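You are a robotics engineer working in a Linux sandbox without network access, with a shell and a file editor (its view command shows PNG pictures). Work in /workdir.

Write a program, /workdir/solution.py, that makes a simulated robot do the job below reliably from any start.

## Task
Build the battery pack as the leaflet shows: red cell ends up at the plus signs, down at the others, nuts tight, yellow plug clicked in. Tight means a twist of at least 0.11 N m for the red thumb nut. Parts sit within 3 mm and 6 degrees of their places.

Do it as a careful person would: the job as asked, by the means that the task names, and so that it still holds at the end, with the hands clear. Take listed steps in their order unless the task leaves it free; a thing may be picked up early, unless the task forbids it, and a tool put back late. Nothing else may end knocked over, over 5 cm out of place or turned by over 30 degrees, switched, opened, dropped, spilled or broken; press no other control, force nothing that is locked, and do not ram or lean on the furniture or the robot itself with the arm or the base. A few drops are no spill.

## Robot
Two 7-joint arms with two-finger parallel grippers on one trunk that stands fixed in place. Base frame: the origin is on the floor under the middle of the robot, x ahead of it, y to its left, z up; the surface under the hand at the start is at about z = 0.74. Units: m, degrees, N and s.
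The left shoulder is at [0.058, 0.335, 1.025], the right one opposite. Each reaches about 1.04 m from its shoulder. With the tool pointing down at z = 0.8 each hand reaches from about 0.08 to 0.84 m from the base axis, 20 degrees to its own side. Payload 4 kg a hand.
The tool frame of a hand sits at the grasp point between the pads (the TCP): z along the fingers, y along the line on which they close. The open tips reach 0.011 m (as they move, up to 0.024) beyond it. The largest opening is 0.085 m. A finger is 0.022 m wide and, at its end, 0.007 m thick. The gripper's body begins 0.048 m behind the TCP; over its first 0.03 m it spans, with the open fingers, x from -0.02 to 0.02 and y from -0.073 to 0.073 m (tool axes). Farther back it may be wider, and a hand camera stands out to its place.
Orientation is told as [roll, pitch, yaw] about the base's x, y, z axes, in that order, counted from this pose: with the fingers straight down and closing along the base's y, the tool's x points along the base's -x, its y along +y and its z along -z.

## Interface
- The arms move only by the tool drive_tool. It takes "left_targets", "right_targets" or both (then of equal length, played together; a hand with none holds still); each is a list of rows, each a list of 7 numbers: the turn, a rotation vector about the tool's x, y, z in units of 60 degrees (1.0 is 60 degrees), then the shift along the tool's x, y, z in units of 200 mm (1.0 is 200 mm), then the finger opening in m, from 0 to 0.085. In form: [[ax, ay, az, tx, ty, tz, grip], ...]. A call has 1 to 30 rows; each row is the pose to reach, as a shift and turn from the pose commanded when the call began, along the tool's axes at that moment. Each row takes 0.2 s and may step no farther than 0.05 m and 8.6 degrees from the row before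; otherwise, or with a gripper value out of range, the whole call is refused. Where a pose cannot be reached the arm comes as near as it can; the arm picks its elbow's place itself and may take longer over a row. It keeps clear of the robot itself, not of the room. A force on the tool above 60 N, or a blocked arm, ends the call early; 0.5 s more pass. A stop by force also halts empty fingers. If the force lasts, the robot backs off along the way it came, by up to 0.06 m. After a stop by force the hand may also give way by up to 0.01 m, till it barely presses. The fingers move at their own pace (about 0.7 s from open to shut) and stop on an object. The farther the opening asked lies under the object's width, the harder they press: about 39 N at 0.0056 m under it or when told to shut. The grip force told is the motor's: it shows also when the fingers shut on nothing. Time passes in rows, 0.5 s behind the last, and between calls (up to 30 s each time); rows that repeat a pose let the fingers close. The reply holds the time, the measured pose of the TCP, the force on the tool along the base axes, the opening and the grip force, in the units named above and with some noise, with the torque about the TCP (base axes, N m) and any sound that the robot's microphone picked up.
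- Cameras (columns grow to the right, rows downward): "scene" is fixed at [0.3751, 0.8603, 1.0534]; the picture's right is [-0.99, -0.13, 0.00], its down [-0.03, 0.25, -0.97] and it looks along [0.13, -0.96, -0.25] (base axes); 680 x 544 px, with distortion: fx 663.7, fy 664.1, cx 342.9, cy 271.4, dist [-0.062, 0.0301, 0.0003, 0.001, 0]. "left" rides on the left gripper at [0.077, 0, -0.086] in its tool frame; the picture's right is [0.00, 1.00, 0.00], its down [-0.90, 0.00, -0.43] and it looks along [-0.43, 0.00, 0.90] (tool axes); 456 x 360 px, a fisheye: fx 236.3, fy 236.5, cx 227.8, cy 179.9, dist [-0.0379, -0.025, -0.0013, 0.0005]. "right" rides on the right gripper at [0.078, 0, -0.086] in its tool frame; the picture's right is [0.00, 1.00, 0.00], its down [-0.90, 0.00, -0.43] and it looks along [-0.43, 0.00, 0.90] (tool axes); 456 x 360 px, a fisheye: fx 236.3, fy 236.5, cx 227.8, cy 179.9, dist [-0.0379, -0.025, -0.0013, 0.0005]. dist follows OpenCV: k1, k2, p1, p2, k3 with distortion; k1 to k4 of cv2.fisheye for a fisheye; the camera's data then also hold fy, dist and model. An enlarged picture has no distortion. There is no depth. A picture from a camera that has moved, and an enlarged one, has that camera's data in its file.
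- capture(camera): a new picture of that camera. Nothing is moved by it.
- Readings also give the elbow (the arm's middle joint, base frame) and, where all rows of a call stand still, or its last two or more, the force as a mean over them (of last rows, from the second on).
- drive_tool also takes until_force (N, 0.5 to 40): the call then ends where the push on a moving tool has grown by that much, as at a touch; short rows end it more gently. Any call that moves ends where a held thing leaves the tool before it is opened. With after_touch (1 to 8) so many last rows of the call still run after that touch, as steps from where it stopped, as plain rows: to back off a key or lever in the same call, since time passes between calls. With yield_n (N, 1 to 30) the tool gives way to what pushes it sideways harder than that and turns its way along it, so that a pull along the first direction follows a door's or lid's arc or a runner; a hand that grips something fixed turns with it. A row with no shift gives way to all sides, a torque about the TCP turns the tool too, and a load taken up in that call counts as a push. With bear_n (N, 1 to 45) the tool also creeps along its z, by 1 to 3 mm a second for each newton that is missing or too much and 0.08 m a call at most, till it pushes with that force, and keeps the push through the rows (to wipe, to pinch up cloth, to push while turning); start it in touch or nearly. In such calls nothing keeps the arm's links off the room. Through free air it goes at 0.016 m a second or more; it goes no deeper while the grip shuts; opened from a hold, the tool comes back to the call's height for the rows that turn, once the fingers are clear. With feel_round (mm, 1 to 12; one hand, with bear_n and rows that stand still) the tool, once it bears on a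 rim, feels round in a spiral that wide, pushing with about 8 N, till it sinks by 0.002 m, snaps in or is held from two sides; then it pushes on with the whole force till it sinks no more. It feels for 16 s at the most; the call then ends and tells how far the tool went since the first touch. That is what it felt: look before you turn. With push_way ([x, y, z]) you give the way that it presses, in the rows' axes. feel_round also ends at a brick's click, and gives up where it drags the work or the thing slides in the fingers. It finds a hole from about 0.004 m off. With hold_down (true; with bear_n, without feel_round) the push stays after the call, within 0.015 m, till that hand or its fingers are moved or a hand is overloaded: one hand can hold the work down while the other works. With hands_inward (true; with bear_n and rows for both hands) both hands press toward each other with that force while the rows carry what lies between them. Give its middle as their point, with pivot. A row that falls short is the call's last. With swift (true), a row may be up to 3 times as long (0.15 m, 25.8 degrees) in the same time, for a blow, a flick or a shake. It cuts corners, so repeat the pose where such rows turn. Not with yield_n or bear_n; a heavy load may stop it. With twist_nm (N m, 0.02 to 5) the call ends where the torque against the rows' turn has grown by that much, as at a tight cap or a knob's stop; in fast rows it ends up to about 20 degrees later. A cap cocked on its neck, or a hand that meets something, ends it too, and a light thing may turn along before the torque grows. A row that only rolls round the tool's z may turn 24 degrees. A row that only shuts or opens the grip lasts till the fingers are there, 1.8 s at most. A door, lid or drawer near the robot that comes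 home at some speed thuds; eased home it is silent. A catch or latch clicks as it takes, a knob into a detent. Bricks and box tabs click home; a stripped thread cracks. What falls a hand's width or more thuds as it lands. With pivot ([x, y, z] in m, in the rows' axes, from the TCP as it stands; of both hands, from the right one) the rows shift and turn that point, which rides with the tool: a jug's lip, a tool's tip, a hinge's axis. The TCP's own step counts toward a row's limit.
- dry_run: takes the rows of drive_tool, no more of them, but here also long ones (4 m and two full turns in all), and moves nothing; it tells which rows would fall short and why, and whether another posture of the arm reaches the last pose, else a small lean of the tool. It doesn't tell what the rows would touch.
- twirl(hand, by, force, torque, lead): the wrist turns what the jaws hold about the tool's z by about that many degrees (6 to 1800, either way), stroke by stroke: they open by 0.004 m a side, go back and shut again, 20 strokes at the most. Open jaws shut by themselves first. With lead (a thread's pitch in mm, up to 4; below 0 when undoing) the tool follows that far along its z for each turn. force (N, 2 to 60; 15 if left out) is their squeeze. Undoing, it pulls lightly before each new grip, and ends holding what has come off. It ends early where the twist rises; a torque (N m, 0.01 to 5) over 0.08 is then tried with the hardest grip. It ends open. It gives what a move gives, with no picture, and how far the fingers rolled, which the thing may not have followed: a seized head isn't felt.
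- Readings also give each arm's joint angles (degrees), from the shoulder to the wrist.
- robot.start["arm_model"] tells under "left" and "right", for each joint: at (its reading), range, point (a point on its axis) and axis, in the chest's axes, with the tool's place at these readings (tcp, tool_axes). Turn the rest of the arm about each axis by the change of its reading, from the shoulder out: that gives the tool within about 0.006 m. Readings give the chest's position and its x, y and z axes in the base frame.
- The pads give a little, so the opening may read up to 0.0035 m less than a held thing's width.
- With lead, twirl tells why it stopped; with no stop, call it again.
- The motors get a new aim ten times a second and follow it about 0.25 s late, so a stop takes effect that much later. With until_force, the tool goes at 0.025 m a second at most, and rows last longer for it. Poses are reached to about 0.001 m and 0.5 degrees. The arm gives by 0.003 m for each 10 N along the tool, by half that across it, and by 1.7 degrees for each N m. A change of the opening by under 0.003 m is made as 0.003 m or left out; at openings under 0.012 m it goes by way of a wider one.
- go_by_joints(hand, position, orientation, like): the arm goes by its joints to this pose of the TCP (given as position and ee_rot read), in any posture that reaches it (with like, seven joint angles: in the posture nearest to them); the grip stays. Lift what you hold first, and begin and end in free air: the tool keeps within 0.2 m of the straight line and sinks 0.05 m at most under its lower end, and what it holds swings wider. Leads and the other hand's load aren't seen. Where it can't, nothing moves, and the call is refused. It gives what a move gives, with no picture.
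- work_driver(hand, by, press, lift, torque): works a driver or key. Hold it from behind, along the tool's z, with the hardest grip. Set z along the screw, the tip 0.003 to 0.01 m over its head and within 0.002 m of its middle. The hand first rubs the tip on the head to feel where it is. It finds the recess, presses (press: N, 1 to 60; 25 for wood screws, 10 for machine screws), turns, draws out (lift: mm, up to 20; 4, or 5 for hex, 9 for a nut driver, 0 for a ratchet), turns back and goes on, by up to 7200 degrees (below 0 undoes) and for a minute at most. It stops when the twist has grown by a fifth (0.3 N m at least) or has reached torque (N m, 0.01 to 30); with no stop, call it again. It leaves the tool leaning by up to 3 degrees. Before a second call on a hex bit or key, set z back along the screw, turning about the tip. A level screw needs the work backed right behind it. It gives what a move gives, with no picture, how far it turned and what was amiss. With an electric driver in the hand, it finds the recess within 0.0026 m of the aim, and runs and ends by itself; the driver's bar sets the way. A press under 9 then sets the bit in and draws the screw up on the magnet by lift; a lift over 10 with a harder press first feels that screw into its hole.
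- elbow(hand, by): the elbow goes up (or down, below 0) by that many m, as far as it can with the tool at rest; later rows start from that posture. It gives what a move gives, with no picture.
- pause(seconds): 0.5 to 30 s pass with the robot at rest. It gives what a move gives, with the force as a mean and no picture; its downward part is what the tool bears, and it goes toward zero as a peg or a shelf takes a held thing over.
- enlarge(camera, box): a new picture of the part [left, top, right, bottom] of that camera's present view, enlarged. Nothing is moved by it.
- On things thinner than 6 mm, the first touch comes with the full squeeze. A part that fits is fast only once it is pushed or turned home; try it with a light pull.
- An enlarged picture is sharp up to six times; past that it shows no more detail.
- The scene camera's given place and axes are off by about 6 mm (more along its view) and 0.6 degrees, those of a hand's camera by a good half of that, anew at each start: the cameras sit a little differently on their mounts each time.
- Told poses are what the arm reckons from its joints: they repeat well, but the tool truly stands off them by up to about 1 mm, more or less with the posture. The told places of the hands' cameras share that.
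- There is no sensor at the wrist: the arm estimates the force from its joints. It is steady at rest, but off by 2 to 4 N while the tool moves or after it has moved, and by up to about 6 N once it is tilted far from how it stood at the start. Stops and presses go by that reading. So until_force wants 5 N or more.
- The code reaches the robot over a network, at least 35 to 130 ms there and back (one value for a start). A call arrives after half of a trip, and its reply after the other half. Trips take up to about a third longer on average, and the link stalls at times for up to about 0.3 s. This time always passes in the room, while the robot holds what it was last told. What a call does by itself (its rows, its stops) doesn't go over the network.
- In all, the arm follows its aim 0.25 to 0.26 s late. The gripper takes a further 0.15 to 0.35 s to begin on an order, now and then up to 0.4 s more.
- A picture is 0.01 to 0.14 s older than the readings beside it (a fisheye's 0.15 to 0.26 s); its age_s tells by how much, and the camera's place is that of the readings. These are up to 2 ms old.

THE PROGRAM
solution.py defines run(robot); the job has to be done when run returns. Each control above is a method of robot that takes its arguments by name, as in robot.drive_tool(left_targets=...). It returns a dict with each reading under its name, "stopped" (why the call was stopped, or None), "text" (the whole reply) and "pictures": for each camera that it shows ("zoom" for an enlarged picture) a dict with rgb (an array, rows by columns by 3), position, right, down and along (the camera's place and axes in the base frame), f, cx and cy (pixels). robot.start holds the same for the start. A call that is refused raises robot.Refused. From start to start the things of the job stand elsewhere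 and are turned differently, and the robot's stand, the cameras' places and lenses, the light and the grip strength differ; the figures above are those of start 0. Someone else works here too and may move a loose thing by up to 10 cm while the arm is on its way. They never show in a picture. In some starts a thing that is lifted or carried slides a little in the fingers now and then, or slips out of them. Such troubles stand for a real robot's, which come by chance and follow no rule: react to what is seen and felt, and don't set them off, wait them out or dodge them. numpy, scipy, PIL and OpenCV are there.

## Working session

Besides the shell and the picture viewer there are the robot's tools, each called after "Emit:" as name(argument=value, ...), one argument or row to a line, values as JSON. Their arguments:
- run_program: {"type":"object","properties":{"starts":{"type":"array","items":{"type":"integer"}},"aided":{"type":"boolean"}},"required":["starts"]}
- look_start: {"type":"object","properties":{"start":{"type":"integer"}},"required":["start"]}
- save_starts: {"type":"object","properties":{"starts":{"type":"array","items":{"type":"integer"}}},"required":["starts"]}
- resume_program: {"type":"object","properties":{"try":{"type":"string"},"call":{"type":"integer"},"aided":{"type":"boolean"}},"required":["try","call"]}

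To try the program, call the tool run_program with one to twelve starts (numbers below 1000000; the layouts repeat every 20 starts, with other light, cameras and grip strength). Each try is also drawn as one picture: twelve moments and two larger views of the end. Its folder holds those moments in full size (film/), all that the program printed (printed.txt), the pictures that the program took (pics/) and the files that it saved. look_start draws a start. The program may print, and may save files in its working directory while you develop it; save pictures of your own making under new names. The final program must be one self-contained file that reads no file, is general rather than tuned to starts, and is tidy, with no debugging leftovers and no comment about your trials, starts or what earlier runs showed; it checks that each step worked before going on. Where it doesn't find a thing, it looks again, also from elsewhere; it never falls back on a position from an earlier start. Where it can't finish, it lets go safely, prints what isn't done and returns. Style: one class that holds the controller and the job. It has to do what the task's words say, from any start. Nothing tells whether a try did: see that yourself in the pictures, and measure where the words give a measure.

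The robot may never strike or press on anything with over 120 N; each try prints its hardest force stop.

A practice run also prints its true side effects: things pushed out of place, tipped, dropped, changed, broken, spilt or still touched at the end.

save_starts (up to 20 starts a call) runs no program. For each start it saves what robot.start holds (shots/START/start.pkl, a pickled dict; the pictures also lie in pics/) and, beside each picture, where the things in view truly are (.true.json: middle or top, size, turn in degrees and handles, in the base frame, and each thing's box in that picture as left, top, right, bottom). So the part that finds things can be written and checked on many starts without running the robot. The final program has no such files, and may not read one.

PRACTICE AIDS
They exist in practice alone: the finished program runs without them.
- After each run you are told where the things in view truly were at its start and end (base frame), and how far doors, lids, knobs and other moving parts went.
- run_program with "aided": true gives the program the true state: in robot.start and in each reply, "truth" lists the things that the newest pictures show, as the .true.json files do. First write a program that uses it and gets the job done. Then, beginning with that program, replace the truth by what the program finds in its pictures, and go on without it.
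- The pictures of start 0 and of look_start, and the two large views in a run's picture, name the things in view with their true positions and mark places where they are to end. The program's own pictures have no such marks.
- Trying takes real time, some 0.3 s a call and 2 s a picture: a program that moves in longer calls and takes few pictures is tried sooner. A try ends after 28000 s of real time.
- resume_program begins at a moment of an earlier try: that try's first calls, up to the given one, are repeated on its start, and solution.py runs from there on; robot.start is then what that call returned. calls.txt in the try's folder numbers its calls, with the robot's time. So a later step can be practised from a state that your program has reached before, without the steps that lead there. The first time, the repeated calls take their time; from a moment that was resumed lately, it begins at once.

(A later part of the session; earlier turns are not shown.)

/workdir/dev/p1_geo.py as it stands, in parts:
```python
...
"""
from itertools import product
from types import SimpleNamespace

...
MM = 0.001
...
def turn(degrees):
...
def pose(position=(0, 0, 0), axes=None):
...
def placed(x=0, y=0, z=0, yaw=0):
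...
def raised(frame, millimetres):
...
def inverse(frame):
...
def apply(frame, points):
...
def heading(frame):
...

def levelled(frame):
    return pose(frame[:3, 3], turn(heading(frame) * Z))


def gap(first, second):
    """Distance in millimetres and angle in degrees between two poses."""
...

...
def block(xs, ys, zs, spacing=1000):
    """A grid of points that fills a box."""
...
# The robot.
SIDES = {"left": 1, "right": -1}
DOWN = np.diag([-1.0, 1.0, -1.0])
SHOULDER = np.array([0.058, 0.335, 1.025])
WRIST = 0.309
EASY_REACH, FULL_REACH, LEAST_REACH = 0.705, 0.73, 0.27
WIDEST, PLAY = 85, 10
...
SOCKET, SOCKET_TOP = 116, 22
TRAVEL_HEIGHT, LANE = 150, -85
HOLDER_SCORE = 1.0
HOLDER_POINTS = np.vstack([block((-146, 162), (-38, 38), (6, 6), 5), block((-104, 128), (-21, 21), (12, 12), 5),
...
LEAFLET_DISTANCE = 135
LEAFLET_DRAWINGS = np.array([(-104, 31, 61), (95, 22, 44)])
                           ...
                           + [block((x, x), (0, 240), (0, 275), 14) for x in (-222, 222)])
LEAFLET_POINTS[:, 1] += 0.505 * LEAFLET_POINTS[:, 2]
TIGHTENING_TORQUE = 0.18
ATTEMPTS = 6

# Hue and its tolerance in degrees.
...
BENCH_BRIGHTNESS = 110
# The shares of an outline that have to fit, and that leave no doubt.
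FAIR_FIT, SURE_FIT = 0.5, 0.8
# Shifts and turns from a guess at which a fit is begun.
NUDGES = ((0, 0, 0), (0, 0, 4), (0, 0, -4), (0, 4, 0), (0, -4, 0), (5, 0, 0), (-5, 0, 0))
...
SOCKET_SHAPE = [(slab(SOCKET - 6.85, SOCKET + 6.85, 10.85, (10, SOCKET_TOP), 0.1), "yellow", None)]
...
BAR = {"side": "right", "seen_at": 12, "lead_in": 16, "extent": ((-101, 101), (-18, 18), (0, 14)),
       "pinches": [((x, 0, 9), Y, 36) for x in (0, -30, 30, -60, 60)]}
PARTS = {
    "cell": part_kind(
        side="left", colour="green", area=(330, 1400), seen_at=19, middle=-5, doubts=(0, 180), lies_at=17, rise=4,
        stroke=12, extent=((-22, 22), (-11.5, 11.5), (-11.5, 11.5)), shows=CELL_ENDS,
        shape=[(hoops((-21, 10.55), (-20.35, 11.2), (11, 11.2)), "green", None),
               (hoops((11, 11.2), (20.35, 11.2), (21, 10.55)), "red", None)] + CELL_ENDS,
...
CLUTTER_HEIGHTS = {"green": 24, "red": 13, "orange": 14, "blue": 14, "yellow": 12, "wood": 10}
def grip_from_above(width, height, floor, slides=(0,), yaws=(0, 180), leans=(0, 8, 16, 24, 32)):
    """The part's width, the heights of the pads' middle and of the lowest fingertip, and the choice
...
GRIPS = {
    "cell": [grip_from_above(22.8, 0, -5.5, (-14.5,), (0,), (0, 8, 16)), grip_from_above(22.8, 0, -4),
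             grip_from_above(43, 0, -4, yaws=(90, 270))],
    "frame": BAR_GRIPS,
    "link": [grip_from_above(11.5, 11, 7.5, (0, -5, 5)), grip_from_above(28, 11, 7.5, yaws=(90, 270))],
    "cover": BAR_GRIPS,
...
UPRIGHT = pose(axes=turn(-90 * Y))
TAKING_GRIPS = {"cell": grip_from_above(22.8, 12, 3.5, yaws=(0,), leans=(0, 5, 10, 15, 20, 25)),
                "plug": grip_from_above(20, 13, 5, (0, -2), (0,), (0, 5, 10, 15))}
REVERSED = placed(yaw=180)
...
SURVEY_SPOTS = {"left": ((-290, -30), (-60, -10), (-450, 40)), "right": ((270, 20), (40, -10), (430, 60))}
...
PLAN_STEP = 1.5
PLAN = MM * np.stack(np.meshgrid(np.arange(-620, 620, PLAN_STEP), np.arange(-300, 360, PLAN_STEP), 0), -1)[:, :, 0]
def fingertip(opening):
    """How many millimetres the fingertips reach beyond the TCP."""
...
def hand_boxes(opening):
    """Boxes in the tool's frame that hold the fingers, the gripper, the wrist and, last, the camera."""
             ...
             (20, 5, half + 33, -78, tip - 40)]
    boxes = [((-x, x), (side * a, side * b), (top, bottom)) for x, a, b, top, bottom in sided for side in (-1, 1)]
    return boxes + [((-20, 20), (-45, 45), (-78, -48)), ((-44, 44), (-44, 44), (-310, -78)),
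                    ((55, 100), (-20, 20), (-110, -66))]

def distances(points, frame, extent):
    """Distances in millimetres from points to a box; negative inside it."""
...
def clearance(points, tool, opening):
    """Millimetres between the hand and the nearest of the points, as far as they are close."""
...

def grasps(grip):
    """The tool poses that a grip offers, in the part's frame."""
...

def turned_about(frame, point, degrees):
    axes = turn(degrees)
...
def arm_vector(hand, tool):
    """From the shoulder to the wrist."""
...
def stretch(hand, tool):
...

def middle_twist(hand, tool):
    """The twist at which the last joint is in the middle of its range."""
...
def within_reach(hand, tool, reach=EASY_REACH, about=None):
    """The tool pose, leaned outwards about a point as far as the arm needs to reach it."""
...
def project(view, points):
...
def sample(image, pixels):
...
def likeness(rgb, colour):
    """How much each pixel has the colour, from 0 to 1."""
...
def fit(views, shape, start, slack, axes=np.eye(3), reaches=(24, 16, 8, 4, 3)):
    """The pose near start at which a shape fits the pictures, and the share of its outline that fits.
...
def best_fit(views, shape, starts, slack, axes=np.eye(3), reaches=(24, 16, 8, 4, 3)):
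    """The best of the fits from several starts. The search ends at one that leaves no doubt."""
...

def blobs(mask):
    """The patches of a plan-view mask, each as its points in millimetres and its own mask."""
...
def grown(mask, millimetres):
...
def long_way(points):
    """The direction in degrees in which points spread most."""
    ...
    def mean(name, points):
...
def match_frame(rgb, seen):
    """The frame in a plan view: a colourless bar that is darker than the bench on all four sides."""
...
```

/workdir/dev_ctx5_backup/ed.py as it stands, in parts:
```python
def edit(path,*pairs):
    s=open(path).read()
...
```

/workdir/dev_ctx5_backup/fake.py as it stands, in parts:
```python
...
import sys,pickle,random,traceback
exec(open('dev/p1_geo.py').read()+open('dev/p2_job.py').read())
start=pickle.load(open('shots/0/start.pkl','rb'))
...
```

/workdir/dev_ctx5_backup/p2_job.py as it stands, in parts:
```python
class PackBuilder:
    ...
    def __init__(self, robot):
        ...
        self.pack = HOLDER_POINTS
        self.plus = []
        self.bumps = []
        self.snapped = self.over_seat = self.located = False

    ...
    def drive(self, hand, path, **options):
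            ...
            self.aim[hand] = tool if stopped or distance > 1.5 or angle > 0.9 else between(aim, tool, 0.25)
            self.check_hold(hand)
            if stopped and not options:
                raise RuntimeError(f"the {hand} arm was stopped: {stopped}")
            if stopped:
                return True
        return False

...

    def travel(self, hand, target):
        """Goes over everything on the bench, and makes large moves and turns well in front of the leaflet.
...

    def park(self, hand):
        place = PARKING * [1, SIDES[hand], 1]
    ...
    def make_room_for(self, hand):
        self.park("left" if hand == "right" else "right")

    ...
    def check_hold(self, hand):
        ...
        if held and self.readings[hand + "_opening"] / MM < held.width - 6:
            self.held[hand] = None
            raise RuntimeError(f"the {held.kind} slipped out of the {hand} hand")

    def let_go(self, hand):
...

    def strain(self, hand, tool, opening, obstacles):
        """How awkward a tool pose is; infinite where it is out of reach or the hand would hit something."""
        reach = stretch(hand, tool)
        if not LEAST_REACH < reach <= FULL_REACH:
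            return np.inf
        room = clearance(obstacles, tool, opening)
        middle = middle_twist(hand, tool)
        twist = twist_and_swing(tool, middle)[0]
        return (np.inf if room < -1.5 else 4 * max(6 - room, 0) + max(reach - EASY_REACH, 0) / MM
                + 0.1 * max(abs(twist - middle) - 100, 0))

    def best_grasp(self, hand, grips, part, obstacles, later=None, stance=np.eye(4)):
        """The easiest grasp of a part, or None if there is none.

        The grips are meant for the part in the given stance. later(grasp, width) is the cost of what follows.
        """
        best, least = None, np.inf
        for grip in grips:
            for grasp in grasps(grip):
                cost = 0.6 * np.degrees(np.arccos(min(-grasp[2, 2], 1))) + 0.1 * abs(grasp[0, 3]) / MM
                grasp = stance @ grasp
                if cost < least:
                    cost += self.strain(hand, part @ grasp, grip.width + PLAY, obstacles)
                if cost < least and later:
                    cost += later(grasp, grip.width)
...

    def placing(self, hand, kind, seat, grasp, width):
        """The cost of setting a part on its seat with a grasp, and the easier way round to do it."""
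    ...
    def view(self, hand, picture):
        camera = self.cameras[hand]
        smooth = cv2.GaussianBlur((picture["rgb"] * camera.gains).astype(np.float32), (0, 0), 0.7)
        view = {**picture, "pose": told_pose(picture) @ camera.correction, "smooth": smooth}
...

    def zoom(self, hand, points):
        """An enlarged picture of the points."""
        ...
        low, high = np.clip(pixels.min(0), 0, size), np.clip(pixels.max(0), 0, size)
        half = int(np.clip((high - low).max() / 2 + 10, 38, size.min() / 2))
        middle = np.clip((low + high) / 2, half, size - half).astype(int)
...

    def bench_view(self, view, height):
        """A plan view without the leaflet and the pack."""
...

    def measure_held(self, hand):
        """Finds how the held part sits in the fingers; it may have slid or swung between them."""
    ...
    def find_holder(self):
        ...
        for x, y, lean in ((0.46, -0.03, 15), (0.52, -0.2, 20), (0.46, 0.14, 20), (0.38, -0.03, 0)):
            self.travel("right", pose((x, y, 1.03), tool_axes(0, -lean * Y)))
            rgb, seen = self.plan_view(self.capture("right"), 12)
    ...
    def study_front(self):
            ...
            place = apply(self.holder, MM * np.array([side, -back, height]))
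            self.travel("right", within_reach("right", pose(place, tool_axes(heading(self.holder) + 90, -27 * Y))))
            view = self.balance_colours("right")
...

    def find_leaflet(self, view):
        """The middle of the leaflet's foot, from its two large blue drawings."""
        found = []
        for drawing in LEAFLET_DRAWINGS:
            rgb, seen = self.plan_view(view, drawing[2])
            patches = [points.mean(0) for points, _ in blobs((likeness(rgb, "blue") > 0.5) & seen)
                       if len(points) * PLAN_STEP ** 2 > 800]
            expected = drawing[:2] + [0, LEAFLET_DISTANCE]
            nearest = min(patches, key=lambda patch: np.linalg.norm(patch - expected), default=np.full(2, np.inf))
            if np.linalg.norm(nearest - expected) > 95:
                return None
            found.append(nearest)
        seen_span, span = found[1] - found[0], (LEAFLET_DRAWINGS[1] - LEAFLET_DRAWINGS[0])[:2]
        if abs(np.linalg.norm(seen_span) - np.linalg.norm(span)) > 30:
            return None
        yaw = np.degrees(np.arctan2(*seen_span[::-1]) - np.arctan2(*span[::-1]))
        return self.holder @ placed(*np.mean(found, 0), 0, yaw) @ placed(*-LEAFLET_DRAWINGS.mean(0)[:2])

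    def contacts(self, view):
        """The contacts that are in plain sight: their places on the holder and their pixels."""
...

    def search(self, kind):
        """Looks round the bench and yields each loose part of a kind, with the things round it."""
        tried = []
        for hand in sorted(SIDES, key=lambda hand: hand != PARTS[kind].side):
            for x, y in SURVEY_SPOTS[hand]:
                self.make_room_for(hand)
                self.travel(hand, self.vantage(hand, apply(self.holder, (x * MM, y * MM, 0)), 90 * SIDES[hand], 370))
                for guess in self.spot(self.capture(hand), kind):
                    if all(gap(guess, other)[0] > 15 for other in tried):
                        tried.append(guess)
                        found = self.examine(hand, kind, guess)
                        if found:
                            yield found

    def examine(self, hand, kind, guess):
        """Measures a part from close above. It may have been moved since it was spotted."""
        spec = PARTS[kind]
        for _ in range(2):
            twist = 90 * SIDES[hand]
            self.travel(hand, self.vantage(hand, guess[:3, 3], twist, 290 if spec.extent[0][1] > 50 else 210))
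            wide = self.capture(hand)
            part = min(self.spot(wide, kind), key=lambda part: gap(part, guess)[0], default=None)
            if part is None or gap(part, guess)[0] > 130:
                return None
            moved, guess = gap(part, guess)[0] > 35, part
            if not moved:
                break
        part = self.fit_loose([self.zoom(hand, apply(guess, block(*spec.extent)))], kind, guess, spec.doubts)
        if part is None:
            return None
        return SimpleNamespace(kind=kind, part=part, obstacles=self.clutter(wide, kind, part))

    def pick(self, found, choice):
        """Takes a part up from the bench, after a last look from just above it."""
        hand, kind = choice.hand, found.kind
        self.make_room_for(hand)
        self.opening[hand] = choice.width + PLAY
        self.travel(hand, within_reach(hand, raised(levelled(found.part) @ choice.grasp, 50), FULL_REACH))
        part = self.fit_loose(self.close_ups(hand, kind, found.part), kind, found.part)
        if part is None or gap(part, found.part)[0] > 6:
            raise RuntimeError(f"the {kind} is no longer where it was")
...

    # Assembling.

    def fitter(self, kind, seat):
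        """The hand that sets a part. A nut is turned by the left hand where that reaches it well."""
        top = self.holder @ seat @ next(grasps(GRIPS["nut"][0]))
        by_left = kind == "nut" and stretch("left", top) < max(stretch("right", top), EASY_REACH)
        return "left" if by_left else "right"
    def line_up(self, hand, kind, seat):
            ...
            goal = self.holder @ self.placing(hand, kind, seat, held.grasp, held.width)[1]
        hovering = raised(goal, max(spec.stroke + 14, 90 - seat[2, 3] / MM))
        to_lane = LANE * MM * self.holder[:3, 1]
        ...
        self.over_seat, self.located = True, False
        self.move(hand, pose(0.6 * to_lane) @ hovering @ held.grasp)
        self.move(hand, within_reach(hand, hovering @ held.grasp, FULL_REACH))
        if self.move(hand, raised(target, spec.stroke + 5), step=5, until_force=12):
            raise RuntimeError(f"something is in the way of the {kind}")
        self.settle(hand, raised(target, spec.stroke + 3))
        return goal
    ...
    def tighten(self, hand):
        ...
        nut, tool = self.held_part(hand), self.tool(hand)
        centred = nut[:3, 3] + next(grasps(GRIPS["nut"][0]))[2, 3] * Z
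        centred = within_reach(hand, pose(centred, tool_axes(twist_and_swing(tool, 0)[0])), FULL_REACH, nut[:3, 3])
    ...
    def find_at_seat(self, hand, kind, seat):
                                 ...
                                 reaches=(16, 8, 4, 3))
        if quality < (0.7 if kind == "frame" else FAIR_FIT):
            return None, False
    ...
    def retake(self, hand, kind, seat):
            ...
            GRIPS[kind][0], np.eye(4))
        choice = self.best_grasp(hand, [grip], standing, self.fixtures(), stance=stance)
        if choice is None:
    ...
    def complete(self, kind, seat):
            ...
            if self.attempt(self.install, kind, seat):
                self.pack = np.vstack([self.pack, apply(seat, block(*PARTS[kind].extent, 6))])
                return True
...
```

```bash
cd /workdir && cat > dev/e2.py <<'EOF'
import sys; sys.path.insert(0,'dev')
from ed import edit
def swap(path,start,end,new):
    s=open(path).read(); assert s.count(start)==1,start
    a=s.index(start); b=s.index(end,a); open(path,'w').write(s[:a]+new+s[b:])
G,J='dev/p1_geo.py','dev/p2_job.py'
swap(G,'def levelled(frame):','def gap(','')
edit(G,'from itertools import product\n','from functools import lru_cache\nfrom itertools import chain, product\n',
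'WRIST = 0.309\n','UPPER_ARM, FOREARM, WRIST = 0.421, 0.314, 0.309\n',
'TRAVEL_HEIGHT, LANE = 150, -85\n','''# Parts are carried along a lane in front of the holder, at the lowest of these levels that is free.
LANE, LEVELS = -80, (38, 65, 95, 128)
LOOSE_THINGS = block((-360, 360), (-160, -30), (28, 28), 10)
''',
'''LEAFLET_POINTS[:, 2]
''','''LEAFLET_POINTS[:, 2]
# A part that leans less than this many degrees counts as the right way up.
SLIGHT_TILT = 22
''',
'''    "cell": [grip_from_above(22.8, 0, -5.5, (-14.5,), (0,), (0, 8, 16)), grip_from_above(22.8, 0, -4),
             grip_from_above(43, 0, -4, yaws=(90, 270))],
''','''    "cell": [grip_from_above(22.8, 0, -5.5, (-14.5,), (0,), (0, 8, 16))],
''',
'''    boxes = [((-x, x), (side * a, side * b), (top, bottom)) for x, a, b, top, bottom in sided for side in (-1, 1)]
''','''    boxes = [((-x, x), span, (top, bottom)) for x, a, b, top, bottom in sided for span in ((-b, -a), (a, b))]
''',
'''def distances(points, frame, extent):''','''@lru_cache
def hand_corners(opening):
    return np.vstack([block(*box) for box in hand_boxes(opening)])


def distances(points, frame, extent):''')
swap(G,'def grasps(grip):','def turned_about(','''def beside(points, kind, part):
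    """Level distances in millimetres from points to the ground that a part covers."""
    level = pose(part[:3, 3], turn(heading(part) * Z))
    corners = apply(inverse(level) @ part, block(*PARTS[kind].extent)) / MM
    return distances(points, level, np.c_[corners.min(0) - 999 * Z, corners.max(0) + 999 * Z])


def lowest(kind, part):
    spec = PARTS[kind]
    solid = block(*spec.extent) if spec.extent == BAR["extent"] else np.vstack([piece[0] for piece in spec.shape])
    return apply(part, solid)[:, 2].min()


def tilt(kind, part):
    """By how many degrees a part is off the right way up."""
    rolls = np.radians(PARTS[kind].rolls)
    return np.degrees(np.arccos(np.clip(np.max(part[2, 2] * np.cos(rolls) - part[2, 1] * np.sin(rolls)), -1, 1)))


def levelled(kind, part):
    """A part's pose with its best side up, and without the slight tilts that fingers straighten out."""
    if tilt(kind, part) > SLIGHT_TILT:
        return max((part @ pose(axes=turn(roll * X)) for roll in PARTS[kind].rolls), key=lambda part: part[2, 2])
    pitch = np.degrees(np.arcsin(-part[2, 0]))
    return pose(part[:3, 3], turn(heading(part) * Z) @ turn(pitch * (abs(pitch) > 7) * Y))


def tool_axes(twist, lean=0):
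    """Tool axes from a lean about the closing line, which lifts the camera, and then a turn about the upright."""
    return turn(twist * Z) @ turn(lean * Y) @ DOWN


def grasps(grips, stance=np.eye(4)):
    """Tool poses in a part's frame, with widths and costs, for grips that are meant for it in a stance."""
    for grip in grips:
        for slide, yaw, lean in product(grip.slides, grip.yaws, grip.leans):
            axes, cos, sin = tool_axes(yaw, lean), np.cos(np.radians(lean)), abs(np.sin(np.radians(lean)))
            back = fingertip(grip.width) + (grip.floor - grip.height + 11 * sin) / cos
            grasp = pose(MM * (slide * X + grip.height * Z - back * axes[:, 2]), axes)
            yield stance @ grasp, grip.width, 0.6 * abs(lean) + 0.1 * abs(slide)


def pinches(kind, part):
    """Like grasps, for a part however it lies. A leaning hand takes it with the corners of the pads."""
    for (middle, way, width), side in product(PARTS[kind].pinches, (1, -1)):
        centre, across = apply(part, MM * np.array(middle)), side * part[:3, :3] @ way
        height, twist = (centre[2] - lowest(kind, part)) / MM, np.degrees(np.arctan2(-across[0], across[1]))
        depths = {min(height - 1.5, depth) for depth in (9, 6, 3.5)} if abs(across[2]) < 0.35 else ()
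        for depth, lean in product(depths, (0, 25, -25, 40, 55)):
            axes, inset = tool_axes(twist, lean), depth / (abs(np.sin(np.radians(lean))) + np.cos(np.radians(lean)))
            pad = MM * np.array([np.sign(lean) * (inset - 11), 0, fingertip(width) - inset])
            yield inverse(part) @ pose(centre - axes @ pad, axes), width, 0.4 * abs(lean) + 4 * (10 - depth)


def righted(kind, grasp, width):
    """The cost and the pose over the bench of a part that is put down as upright as a grasp allows.

    The closing line runs along y. A part that can't come upright yet is laid on its side.
    """
    def cost(part):
        angle = tilt(kind, part)
        return 90 * round(angle / 90) + 2 * abs(angle - 90 * round(angle / 90))

    part = min((pose(axes=tool_axes(0, lean) @ grasp[:3, :3].T) for lean in range(-32, 57, 4)), key=cost)
    ground = min(lowest(kind, part), apply(part @ grasp, hand_corners(width))[:, 2].min())
    return cost(part), raised(part, -ground / MM)


def twist_and_swing(tool, near):
    """A tool's turn about the upright, wound to within half a turn of near, and its level turn after that."""
    across = np.cross(-Z, tool[:3, 2])
    size = np.linalg.norm(across) + 1e-12
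    swing = across / size * np.degrees(np.arctan2(size, -tool[2, 2]))
    twist = heading(turn(-swing) @ tool[:3, :3] @ DOWN)
    return near + (twist - near + 180) % 360 - 180, swing


def line(start, end, step, winding=0, turn_step=8):
    """Tool poses from start to end, a row apart. The twist changes by as near to winding as it can."""
    twist, swing = twist_and_swing(start, 0)
    end_twist, end_swing = twist_and_swing(end, twist + winding)
    angle = abs(end_twist - twist) + np.linalg.norm(end_swing - swing)
    shares = np.linspace(0, 1, 1 + int(np.ceil(max(gap(start, end)[0] / step, angle / turn_step, 0.1))))[1:]
    return [pose(start[:3, 3] + share * (end - start)[:3, 3],
                 turn(swing + share * (end_swing - swing)) @ tool_axes(twist + share * (end_twist - twist)))
            for share in shares]


''')
edit(G,'def middle_twist(hand, tool):','''def wrist_bend(hand, tool):
    """The least angle between forearm and tool that any place of the elbow allows."""
    arm, reach = arm_vector(hand, tool), stretch(hand, tool)
    elbow = np.clip((FOREARM ** 2 + reach ** 2 - UPPER_ARM ** 2) / (2 * FOREARM * reach), -1, 1)
    return np.degrees(np.arccos(arm @ tool[:3, 2] / reach) - np.arccos(elbow))


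def middle_twist(hand, tool):''')

# ---- job
edit(J,'''        self.plus = []
        self.bumps = []
''','''        self.plus, self.fitted, self.bumps, self.spilled = [], [], [], set()
''',
'''            self.check_hold(hand)
            if stopped and not options:
                raise RuntimeError(f"the {hand} arm was stopped: {stopped}")
            if stopped:
                return True
''','''            if stopped and "held thing" in stopped:
                self.call("pause", seconds=0.5)
            self.check_hold(hand)
            if not options and (stopped or distance > 10 or angle > 5):
                raise RuntimeError(f"the {hand} arm fell short: {stopped or 'it is at its limit'}")
            if stopped:
                return True
''',
'''            self.held[hand] = None
            raise RuntimeError(f"the {held.kind} slipped''','''            self.held[hand] = None
            self.spilled.add(held.kind)
            raise RuntimeError(f"the {held.kind} slipped''',
'''        self.park("left" if hand == "right" else "right")''','''        self.park(OTHER[hand])''',
'tool_axes(0, -lean * Y)','tool_axes(0, -lean)',
'heading(self.holder) + 90, -27 * Y)','heading(self.holder) + 90, -27)')
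edit(G,'''SIDES = {"left": 1, "right": -1}
''','''SIDES = {"left": 1, "right": -1}
OTHER = {"left": "right", "right": "left"}
''')
swap(J,'    def travel(','    def park(','''    def route(self, hand, target, level):
        """A path to a target on which hand and part cross the bench at a level or above it.

        Large moves and turns are made well in front of the leaflet, and in the lane if a part is held.
        """
        def aloft(tool):
            low = (apply(tool, bulk)[:, 2].min() - self.holder[2, 3]) / MM
            return within_reach(hand, raised(tool, max(level - low, 0)), FULL_REACH)

        def withdrawn(tool):
            across = (inverse(self.holder) @ tool)[1, 3]
            depth = across - LANE * MM if held else max(across, tool[0, 3] - 0.56, 0)
            return pose(tool[:3, 3] - depth * self.holder[:3, 1], tool[:3, :3])

        held, here, bulk = self.held[hand], self.aim[hand], hand_corners(self.opening[hand])
        step = 22 if held else 40
        if held:
            bulk = np.vstack([bulk, apply(inverse(held.grasp), block(*PARTS[held.kind].extent))])
        if gap(here, self.aim[OTHER[hand]])[0] < 95:
            here = here @ placed(z=-60)
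        roll = SIDES[hand] * self.readings[hand + "_joint angles"][6]
        winding = (twist_and_swing(target, middle_twist(hand, target))[0]
                   - twist_and_swing(here, middle_twist(hand, here) - roll)[0])
        out, back = [aloft(here)], [aloft(target)]
        if abs(winding) > 20 or np.linalg.norm((target - here)[:2, 3]) > 70 * MM:
            out, back = out + [withdrawn(out[0])], [withdrawn(back[0])] + back
        stops, points = out + back, [self.aim[hand], here, out[0]]
        for start, end in zip(stops, stops[1:]):
            points += map(aloft, line(start, end, step, winding if start is out[-1] else 0, 7.4))
        return [tool for start, end in zip(points, points[1:] + [target]) for tool in line(start, end, step + 6)]

    def travel(self, hand, target):
        """Goes over everything on the bench. A part is carried gently, and no higher than it has to be."""
        def free(tool):
            return min(clearance(fixtures, tool, held.width),
                       distances(fixtures, tool @ inverse(held.grasp), PARTS[held.kind].extent).min()) > 7

        held, fixtures = self.held[hand], self.fixtures()
        for level in LEVELS if held else LEVELS[-1:]:
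            path = self.route(hand, target, level)
            if held and all(free(tool) for tool in path if np.linalg.norm((tool - path[0])[:2, 3]) > 10 * MM):
                break
        self.drive(hand, path + [target] * 3)

''')
swap(J,'    def strain(','    def placing(','''    def strain(self, hand, tool, opening, obstacles):
        """How awkward a tool pose is; infinite where it is out of reach or the hand would hit something."""
        reach = stretch(hand, tool)
        if not LEAST_REACH < reach <= FULL_REACH or wrist_bend(hand, tool) > 108:
            return np.inf
        room = clearance(obstacles, tool, opening)
        middle = middle_twist(hand, tool)
        twist = twist_and_swing(tool, middle)[0]
        return (np.inf if room < -1 else 4 * max(6 - room, 0) + max(reach - EASY_REACH, 0) / MM
                + 0.1 * max(abs(twist - middle) - 100, 0) + 2 * max(abs(twist - middle) - 150, 0))

    def best_grasp(self, hand, options, part, obstacles, later=None):
        """The easiest of the grasps of a part, or None. later(grasp, width) is the cost of what follows."""
        best, least = None, np.inf
        for grasp, width, cost in sorted(options, key=lambda option: option[2]):
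            if cost < least:
                cost += self.strain(hand, part @ grasp, width + PLAY, obstacles)
            if cost < least and later:
                cost += later(grasp, width)
            if cost < least:
                best, least = SimpleNamespace(hand=hand, grasp=grasp, width=width, cost=cost), cost
        return best

''')
swap(J,'    def zoom(','        camera = self.cameras[hand]\n        pixels','''    def zoom(self, hand, points, margin=10):
        """An enlarged picture of the points."""
''')
edit(J,'(high - low).max() / 2 + 10, 38','(high - low).max() / 2 + margin, 38')
swap(J,'    def bench_view(','    def measure_held(','''    def bench_view(self, view, height, hidden_by=None):
        """A plan view without the leaflet, and without the pack or the given pieces of it."""
        pieces = [self.pack[self.pack[:, 2] > 7 * MM]] if hidden_by is None else hidden_by
        rgb, seen = self.plan_view(view, height, [self.leaflet] + [apply(self.holder, piece) for piece in pieces])
        return rgb, ~grown(~seen, 3)

    def spot(self, view, kind):
        """Rough poses of what may be loose parts of a kind in a wide picture.

        One that has fallen may lie on the pack, and show larger or smaller than usual.
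        """
        spec, hidden_by, leeway = PARTS[kind], None, (1, 1)
        if kind in self.spilled and kind != "frame":
            hidden_by = [apply(seat, block(*spec.extent)) for name, seat in self.fitted if name == kind]
            hidden_by, leeway = hidden_by + [SOCKET_SHAPE[0][0]], (0.2, 3)
        rgb, seen = self.bench_view(view, spec.seen_at, hidden_by)
        if kind == "frame":
            place, score = match_frame(rgb, seen)
            return [self.holder @ place] if score > 0.1 else []
        guesses, red = [], (likeness(rgb, "red") > 0.5) & seen
        for points, own in blobs((likeness(rgb, spec.colour) > 0.5) & seen):
            area, middle, yaw = len(points) * PLAN_STEP ** 2, points.mean(0), long_way(points)
            if leeway[0] * spec.area[0] < area < leeway[1] * spec.area[1]:
                red_end = PLAN[red & grown(own, 9)][:, :2] / MM
                if kind == "cell" and len(red_end):
                    yaw = np.degrees(np.arctan2(*(red_end.mean(0) - middle)[::-1]))
                guesses.append(placed(*middle, spec.lies_at, yaw) @ placed(x=-spec.middle))
        return [self.holder @ guess for guess in sorted(guesses, key=lambda guess: np.linalg.norm(guess[:2, 3]))]

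    def clutter(self, view, kind=None, part=None):
        """Points on the tops of the coloured things in a wide picture, apart from one part."""
        rgb, seen = self.bench_view(view, 11)
        found = [self.fixtures()]
        for colour, top in CLUTTER_HEIGHTS.items():
            for points, _ in blobs((likeness(rgb, colour) > 0.5) & seen):
                points = apply(self.holder, MM * np.c_[points, np.full(len(points), top)])
                if part is not None and (colour != "wood" or len(points) * PLAN_STEP ** 2 < 700):
                    points = points[beside(points, kind, part) > 6]
                found.append(points[::2])
        return np.vstack(found)

    def fit_loose(self, views, kind, guess, doubts=(0,)):
        """The pose near a guess of a part that lies still, and the share of its outline that fits."""
        spec = PARTS[kind]
        starts = (guess @ placed(spec.middle, yaw=doubt) @ placed(x - spec.middle, y, 0, yaw)
                  for (x, y, yaw), doubt in product(NUDGES, doubts))
        return best_fit(views, spec.shape, starts, (6, 6, spec.rise, 3, 3, 12))

    def fit_fallen(self, views, kind, guess):
        """Like fit_loose, for a part that may lie any way up and on top of other things."""
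        spec, best = PARTS[kind], (None, 0)
        middle = MM * np.array([spec.middle, 0, np.mean(spec.extent[2])])
        centre = apply(guess, middle)
        sight = views[0]["pose"][:3, 3] - centre
        places = [centre + MM * (1.6 * np.array([x, y, 0]) + rise * sight / sight[2])
                  for (x, y, yaw), rise in product(NUDGES, (0, 25, 55)) if not yaw]
        for stance in (np.zeros(3), *spec.stances):
            yaws = range(0, 360, 45) if kind in ("nut", "plug") else (0, 180)
            starts = (pose(place, guess[:3, :3] @ turn(yaw * Z) @ turn(stance)) @ pose(-middle)
                      for place, yaw in product(places, yaws))
            start, _ = best_fit(views[:1], spec.shape, starts, (6, 6, 10, 4, 4, 12), reaches=(30, 20, 12, 6, 4, 3))
            best = max(best, fit(views, spec.shape, start, (6, 6, 10, 12, 12, 12)), key=lambda result: result[1])
        part, quality = best
        if quality and not shows_face(views, kind, part):
            part, quality = fit(views, spec.shape, turned_about(part, apply(part, middle), 180 * part[:3, 0]), [6] * 6)
            quality = max(quality, best[1])
        return part, quality

''')
edit(G,'def blobs(mask):','''def shows_face(views, kind, part):
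    """Whether a part that seems upright by its outline has the plain top that it should have."""
    face = PARTS[kind].face
    if face is None or tilt(kind, part) > 45:
        return True
    reds = [sample(view["smooth"], project(view, apply(part, face))[None])[0, :, 0] for view in views]
    return np.mean([np.percentile(red, 4) / np.median(red) for red in reds]) > 0.8


def blobs(mask):''')
swap(J,'    def find_leaflet(','    def contacts(','''    def find_leaflet(self, view):
        """The middle of the leaflet's foot, from its two large blue drawings, or None."""
        def patches(height):
            rgb, seen = self.plan_view(view, height)
            return [points.mean(0) for points, _ in blobs((likeness(rgb, "blue") > 0.5) & seen)
                    if len(points) * PLAN_STEP ** 2 > 1200]

        best, drawn = (330, None), (LEAFLET_DRAWINGS[1] - LEAFLET_DRAWINGS[0])[:2]
        for left, right in product(*map(patches, LEAFLET_DRAWINGS[:, 2])):
            yaw = np.degrees(np.arctan2(*(right - left)[::-1]) - np.arctan2(*drawn[::-1]))
            foot = placed(*(left + right) / 2, 0, yaw) @ placed(*-LEAFLET_DRAWINGS.mean(0)[:2])
            distance, angle = gap(foot, placed(y=LEAFLET_DISTANCE))
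            oddness = distance + 6 * angle + 6 * abs(np.linalg.norm(right - left) - np.linalg.norm(drawn))
            if oddness < best[0]:
                best = oddness, self.holder @ foot
        return best[1]

''')
swap(J,'    def search(','    # Assembling.','''    def search(self, kind):
        """Looks round the bench and yields each loose part of a kind, with the things round it.

        After a fall it begins at the holder, where the part would be in the way.
        """
        tried = []
        for hand in sorted(SIDES, key=lambda hand: hand != PARTS[kind].side):
            for x, y in sorted(SURVEY_SPOTS[hand], key=lambda spot: kind in self.spilled and abs(spot[0])):
                self.make_room_for(hand)
                self.travel(hand, self.vantage(hand, apply(self.holder, (x * MM, y * MM, 0)), 90 * SIDES[hand], 370))
                for guess in self.spot(self.capture(hand), kind):
                    if all(gap(guess, other)[0] > 15 for other in tried):
                        tried.append(guess)
                        found = self.examine(hand, kind, guess)
                        if found:
                            yield found

    def examine(self, hand, kind, guess):
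        """Measures a part from close above, if need be from two sides. It may have been moved since it was spotted."""
        spec, twist = PARTS[kind], 90 * SIDES[hand]
        height = 290 if spec.extent == BAR["extent"] else 210
        for _ in range(2):
            self.travel(hand, self.vantage(hand, guess[:3, 3], twist, height))
            wide = self.capture(hand)
            part = min(self.spot(wide, kind), key=lambda part: gap(part, guess)[0], default=None)
            if part is None or gap(part, guess)[0] > 130:
                return None
            moved, guess = gap(part, guess)[0] > 35, part
            if not moved:
                break
        corners, sure = apply(guess, block(*spec.extent)), False
        if kind not in self.spilled:
            views = [self.zoom(hand, corners)]
            part, quality = self.fit_loose(views, kind, guess, spec.doubts)
            sure = quality > GOOD_FIT and shows_face(views, kind, part)
        if not sure:
            views = [self.zoom(hand, corners, 45)]
            self.travel(hand, self.vantage(hand, guess[:3, 3], twist, height, slant=0.48))
            part, quality = self.fit_fallen(views + [self.zoom(hand, corners, 55)], kind, guess)
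        if quality < FAIR_FIT:
            return None
        centre = apply(inverse(self.holder) @ part, MM * np.mean(spec.extent, axis=1))
        if np.linalg.norm(self.pack - centre, axis=1).min() < 4 * MM:
            return None
        return SimpleNamespace(kind=kind, part=levelled(kind, part), obstacles=self.clutter(wide, kind, part))

    def pick(self, found, choice):
        """Takes a part up, after a last look from just above it unless the pack is in the way of that."""
        hand, kind = choice.hand, found.kind
        self.make_room_for(hand)
        self.opening[hand] = choice.width + PLAY
        self.travel(hand, within_reach(hand, raised(found.part @ choice.grasp, 50), FULL_REACH))
        part, quality = self.fit_loose(self.close_ups(hand, kind, found.part), kind, found.part)
        if quality < FAIR_FIT or gap(part, found.part)[0] > 6:
            if beside(apply(self.holder, self.pack), kind, found.part).min() > 20:
                raise RuntimeError(f"the {kind} is no longer where it was")
            part = found.part
        self.close_on(kind, levelled(kind, part) if tilt(kind, found.part) <= SLIGHT_TILT else part, choice)
        self.move(hand, within_reach(hand, raised(self.aim[hand], 25), FULL_REACH), step=10)

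    def close_on(self, kind, part, choice):
        """Comes down over a part and grips it. What the fingers meet on the way is kept clear of from then on."""
        hand, target = choice.hand, part @ choice.grasp
        over = within_reach(hand, raised(target, 20), FULL_REACH + 2 * MM)
        if not self.move(hand, over, step=5, until_force=10):
            self.settle(hand, over)
            self.move(hand, target, step=4, until_force=10)
        if gap(self.tool(hand), target)[0] > 3:
            outside, tip = self.opening[hand] / 2 + 4, fingertip(self.opening[hand])
            self.bumps.append(apply(self.tool(hand), block((-7, 7), (-outside, outside), (tip, tip))))
            raise RuntimeError(f"the {hand} hand met something on its way to the {kind}")
        self.take_hold(kind, choice)

    def fetch(self, hand, kind, later=None, stance=np.eye(4)):
        """Takes up a part in its grip for assembly, after righting it or moving it to a better spot if need be."""
        def direct(part, obstacles):
            grips = GRIPS[kind][:1] if tilt(kind, part) <= SLIGHT_TILT else []
            return self.best_grasp(hand, grasps(grips, stance), part, obstacles, later)

        for _ in range(5):
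            for found in self.search(kind):
                choice = direct(found.part, found.obstacles)
                if choice:
                    return self.pick(found, choice)
                if self.relay(found, direct):
                    break
            else:
                break
        raise RuntimeError(f"no {kind} was found that can be picked up")

    def relay(self, found, direct):
        """Moves a part to a free spot in front of the holder, as far upright as it can be turned on the way."""
        def awry(grasp, width):
            return righted(kind, grasp, width)[0]

        def later(spot, obstacles):
            next_choice = direct(levelled(kind, spot), obstacles)
            return next_choice.cost if next_choice else np.inf

        kind, part = found.kind, found.part
        options = list(chain(pinches(kind, part), grasps(GRIPS[kind] if tilt(kind, part) <= SLIGHT_TILT else [])))
        choices = [self.best_grasp(hand, options, part, found.obstacles, awry) for hand in SIDES]
        choice = min(filter(None, choices), key=lambda choice: choice.cost, default=None)
        spot = self.free_spot(choice.hand, kind, choice, later, part) if choice else None
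        if spot is None:
            return False
        self.pick(found, choice)
        self.put_down(choice.hand, spot)
        return True

    def free_spot(self, hand, kind, hold, later=None, part=None):
        """Where in front of the holder a part can be put down with a hold, or None.

        later(spot, obstacles) is the cost of what follows if it is upright there, and part is where
        it lies now. If it isn't upright yet, the hand is left room to lean along the lane.
        """
        self.make_room_for(hand)
        self.travel(hand, self.vantage(hand, apply(self.holder, (0, LANE * MM, 0)), 0, 330))
        view = self.capture(hand)
        rgb, seen = self.bench_view(view, 5)
        unsafe = apply(raised(self.holder, 10), PLAN[::3, ::3][(~seen | (rgb.mean(2) < 70))[::3, ::3]])
        obstacles, rest = self.clutter(view, kind, part), righted(kind, hold.grasp, hold.width)[1]
        best, blocked, upright = (np.inf, None), np.vstack([obstacles, unsafe]), tilt(kind, rest) <= SLIGHT_TILT
        for x, y in sorted(product(range(-240, 241, 30), range(-75, -136, -20)), key=lambda spot: np.hypot(*spot)):
            for yaw in (0, 180, 90, 270) if upright else (0, 180):
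                spot = self.holder @ placed(x, y, 0, yaw) @ rest
                if best[0] > 12 and beside(blocked, kind, spot).min() > 20:
                    cost = self.strain(hand, spot @ hold.grasp, hold.width + PLAY, obstacles)
                    if later and upright and cost < best[0]:
                        cost += later(spot, obstacles)
                    if cost < best[0]:
                        best = cost, spot
        return best[1]

    def put_down(self, hand, spot):
        held = self.held[hand]
        self.travel(hand, within_reach(hand, raised(spot @ held.grasp, 25), FULL_REACH))
        self.move(hand, raised(spot @ held.grasp, -5), step=3, until_force=8)
        self.move(hand, raised(self.aim[hand], 1))
        self.let_go(hand)
        self.spilled.add(held.kind)
        self.move(hand, raised(self.aim[hand], 40))

    def set_aside(self, hand):
        held = self.held[hand]
        spot = self.free_spot(hand, held.kind, held)
        if spot is None:
            raise RuntimeError(f"there is no room to put the {held.kind} down")
        self.put_down(hand, spot)

    def fetch_upright(self, kind, seat):
        """The left hand picks a part up and offers it to the right, which takes the end that is to be on top."""
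        def later(grasp, width):
            return self.placing("right", kind, seat, grasp, width)[0]

        stance = REVERSED if seat[2, 0] < 0 else np.eye(4)
        options = list(grasps([TAKING_GRIPS[kind]], stance @ inverse(UPRIGHT)))
        obstacles, offers = np.vstack([self.fixtures(), apply(self.holder, LOOSE_THINGS)]), []
        for height in (65, 80, 100, 135):
            meeting = self.holder @ placed(0, LANE, height) @ pose(axes=turn(-45 * Y)) @ stance
            taking = self.best_grasp("right", options, meeting, obstacles, later)
            offers += [(taking.cost + 0.3 * height, meeting, taking)] if taking else []
        if not offers:
            raise RuntimeError(f"the {kind}'s place is out of reach")
        _, meeting, taking = min(offers, key=lambda offer: offer[0])
        if not self.held["left"]:
            self.fetch("left", kind, stance=stance)
        self.park("right")
        self.travel("left", meeting @ self.held["left"].grasp)
        part = self.measure_held("left")
        self.opening["right"] = taking.width + 18
        self.travel("right", part @ taking.grasp @ placed(z=-70))
        self.move("right", part @ taking.grasp @ placed(z=-35), rest=3)
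        starts = (raised(part, rise) for rise in (0, 3, -3, -7))
        part, quality = best_fit(self.close_ups("right", kind, part), PARTS[kind].shape, starts, (2, 2, 2, 2, 2, 2))
        self.check_hold("left")
        if quality < FAIR_FIT:
            raise RuntimeError(f"the right hand doesn't see the offered {kind}")
        target = part @ taking.grasp
        self.settle("right", target @ placed(z=-22))
        if self.move("right", target, step=4, until_force=10):
            raise RuntimeError(f"the right hand met something on its way to the offered {kind}")
        self.check_hold("left")
        self.take_hold(kind, taking)
        self.let_go("left")
        self.park("left")

''')
edit(J,'next(grasps(GRIPS["nut"][0]))\n','next(grasps(GRIPS["nut"]))[0]\n',
'next(grasps(GRIPS["nut"][0]))[2, 3]','next(grasps(GRIPS["nut"]))[0][2, 3]',
'raised(goal, max(spec.stroke + 14, 90 - seat[2, 3] / MM))','raised(goal, spec.stroke + 14)',
'''        self.move(hand, pose(0.6 * to_lane) @ hovering @ held.grasp)
        self.move(hand, within_reach(hand, hovering @ held.grasp, FULL_REACH))
        if self.move(hand, raised(target, spec.stroke + 5), step=5, until_force=12):
            raise RuntimeError(f"something is in the way of the {kind}")
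''','''        self.move(hand, pose(to_lane) @ hovering @ held.grasp)
        self.move(hand, pose(0.5 * to_lane) @ hovering @ held.grasp, step=15)
        over = within_reach(hand, hovering @ held.grasp, FULL_REACH)
        path = line(self.aim[hand], over, 5) + line(over, raised(target, spec.stroke + 5), 5)
        if self.drive(hand, path, until_force=12):
            raise RuntimeError(f"something is in the way of the {kind}")
''',
'quality < (0.7 if kind == "frame" else FAIR_FIT)','quality < (GOOD_FIT if kind in ("frame", "nut") else FAIR_FIT)',
'self.best_grasp(hand, [grip], standing, self.fixtures(), stance=stance)','self.best_grasp(hand, grasps([grip], stance), standing, self.fixtures())',
'''                self.pack = np.vstack(''','''                self.fitted.append((kind, seat))
                self.pack = np.vstack(''')
edit(G,'''# The shares of an outline that have to fit, and that leave no doubt.
FAIR_FIT, SURE_FIT = 0.5, 0.8''','''# The shares of an outline that have to fit at least, that are usual, and that leave no doubt.
FAIR_FIT, GOOD_FIT, SURE_FIT = 0.5, 0.68, 0.8''')
EOF
python3 dev/e2.py && cat >> dev/ed.py <<'EOF'
def swap(path,start,end,new):
    s=open(path).read(); assert s.count(start)==1,start
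    a=s.index(start); b=s.index(end,a); open(path,'w').write(s[:a]+new+s[b:])
G,J='dev/p1_geo.py','dev/p2_job.py'
EOF
cat dev/fake.py; python3 --version
```

```text
"""Fake robot with perfect arms and no pictures: catches typos in the job's paths, with random mishaps."""
import sys,pickle,random,traceback
exec(open('dev/p1_geo.py').read()+open('dev/p2_job.py').read())
start=pickle.load(open('shots/0/start.pkl','rb'))
P=float(sys.argv[2]) if len(sys.argv)>2 else 0
class Fake:
    class Refused(Exception): pass
    def __init__(s):
        s.start=start; s.r={k:v for k,v in start.items() if k!='pictures'}; s.n=0; s.b=None
    def T(s,h): return pose(s.r[h+'_position'],Rotation.from_euler('xyz',s.r[h+'_ee_rot'],degrees=True).as_matrix()@DOWN)
    def put(s,h,T):
        s.r[h+'_position']=T[:3,3].tolist(); s.r[h+'_ee_rot']=Rotation.from_matrix(T[:3,:3]@DOWN).as_euler('xyz',degrees=True).tolist()
    def reply(s,**k): s.n+=1; return {**s.r,'stopped':None,'text':'heard: snap',**k}
    def drive_tool(s,left_targets=None,right_targets=None,**o):
        h='left' if left_targets else 'right'; rows=np.array(left_targets or right_targets); assert 1<=len(rows)<=30
        prev=np.eye(4)
        for r in rows:
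            T=pose(r[3:6]*.2,turn(r[:3]*60)); d,a=gap(prev,T); prev=T
            if d>50 or a>8.6: print('REFUSED',d,a,[f.name for f in traceback.extract_stack()][-7:]); raise s.Refused('step')
        s.put(h,s.T(h)@T)
        g=rows[-1,6]; assert 0<=g<=.085,g
        if g==0 and s.r[h+'_opening']>0.012:
            f=sys._getframe()
            while f and f.f_code.co_name!='take_hold': f=f.f_back
            if f: s.r[h+'_opening']=f.f_locals['choice'].width*MM*(random.random()>P)
            elif random.random()<P/8: s.r[h+'_opening']=0
        elif g>0: s.r[h+'_opening']=g
        if 'until_force' in o and random.random()<P:
            s.put(h,raised(s.T(h),random.choice([5,9,14]))); return s.reply(stopped='touch')
        return s.reply()
    def pic(s,h):
        c=s.b.cameras[h]; T=s.T(h)@c.mount
        return {**c.lens,'position':T[:3,3],'right':T[:3,0],'down':T[:3,1],'along':T[:3,2]}
    def capture(s,camera): return s.reply(pictures={camera:s.pic(camera)})
    def enlarge(s,camera,box): return s.reply(pictures={'zoom':s.pic(camera)})
    def twirl(s,hand,by,**k): s.r[hand+'_opening']=.024; return s.reply(stopped=random.choice([None,'the torque asked for']))
def fit(views,shape,start,slack,axes=None,reaches=None): return start,(0.9 if random.random()>P else 0.1)
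_bf=best_fit
def best_fit(views,shape,starts,*a,**k):
    st=list(starts); return st[0],(0.9 if random.random()>P else 0.1)
LOOSE={'cell':placed(-250,-40,17,100),'frame':placed(260,0,0,80),'link':placed(220,-60,0,30),'cover':placed(330,0,0,95),'nut':placed(-200,-70),'plug':placed(-190,10,6,40)}
class B(PackBuilder):
    def prepare(s):
        s.holder=placed(random.uniform(520,700),random.uniform(-30,30),740,-90+random.uniform(-6,6)); s.plus=[True,False]*3
        s.leaflet=apply(s.holder@placed(0,135),LEAFLET_POINTS)
    def spot(s,view,kind): return [s.holder@LOOSE[kind]]
    def put_down(s,hand,spot):
        k=s.held[hand].kind; super().put_down(hand,spot)
        if spot[2,2]>.9: LOOSE[k]=inverse(s.holder)@spot
    def clutter(s,*a): return s.fixtures()
    def bench_view(s,view,h): return np.full(PLAN.shape,110.),np.ones(PLAN.shape[:2],bool)
for seed in range(int(sys.argv[1])):
    random.seed(seed); r=Fake(); r.b=B(r); r.b.build(); print('seed',seed,'calls',r.n,'x',r.b.holder[0,3].round(3))
Python 3.13.15
```

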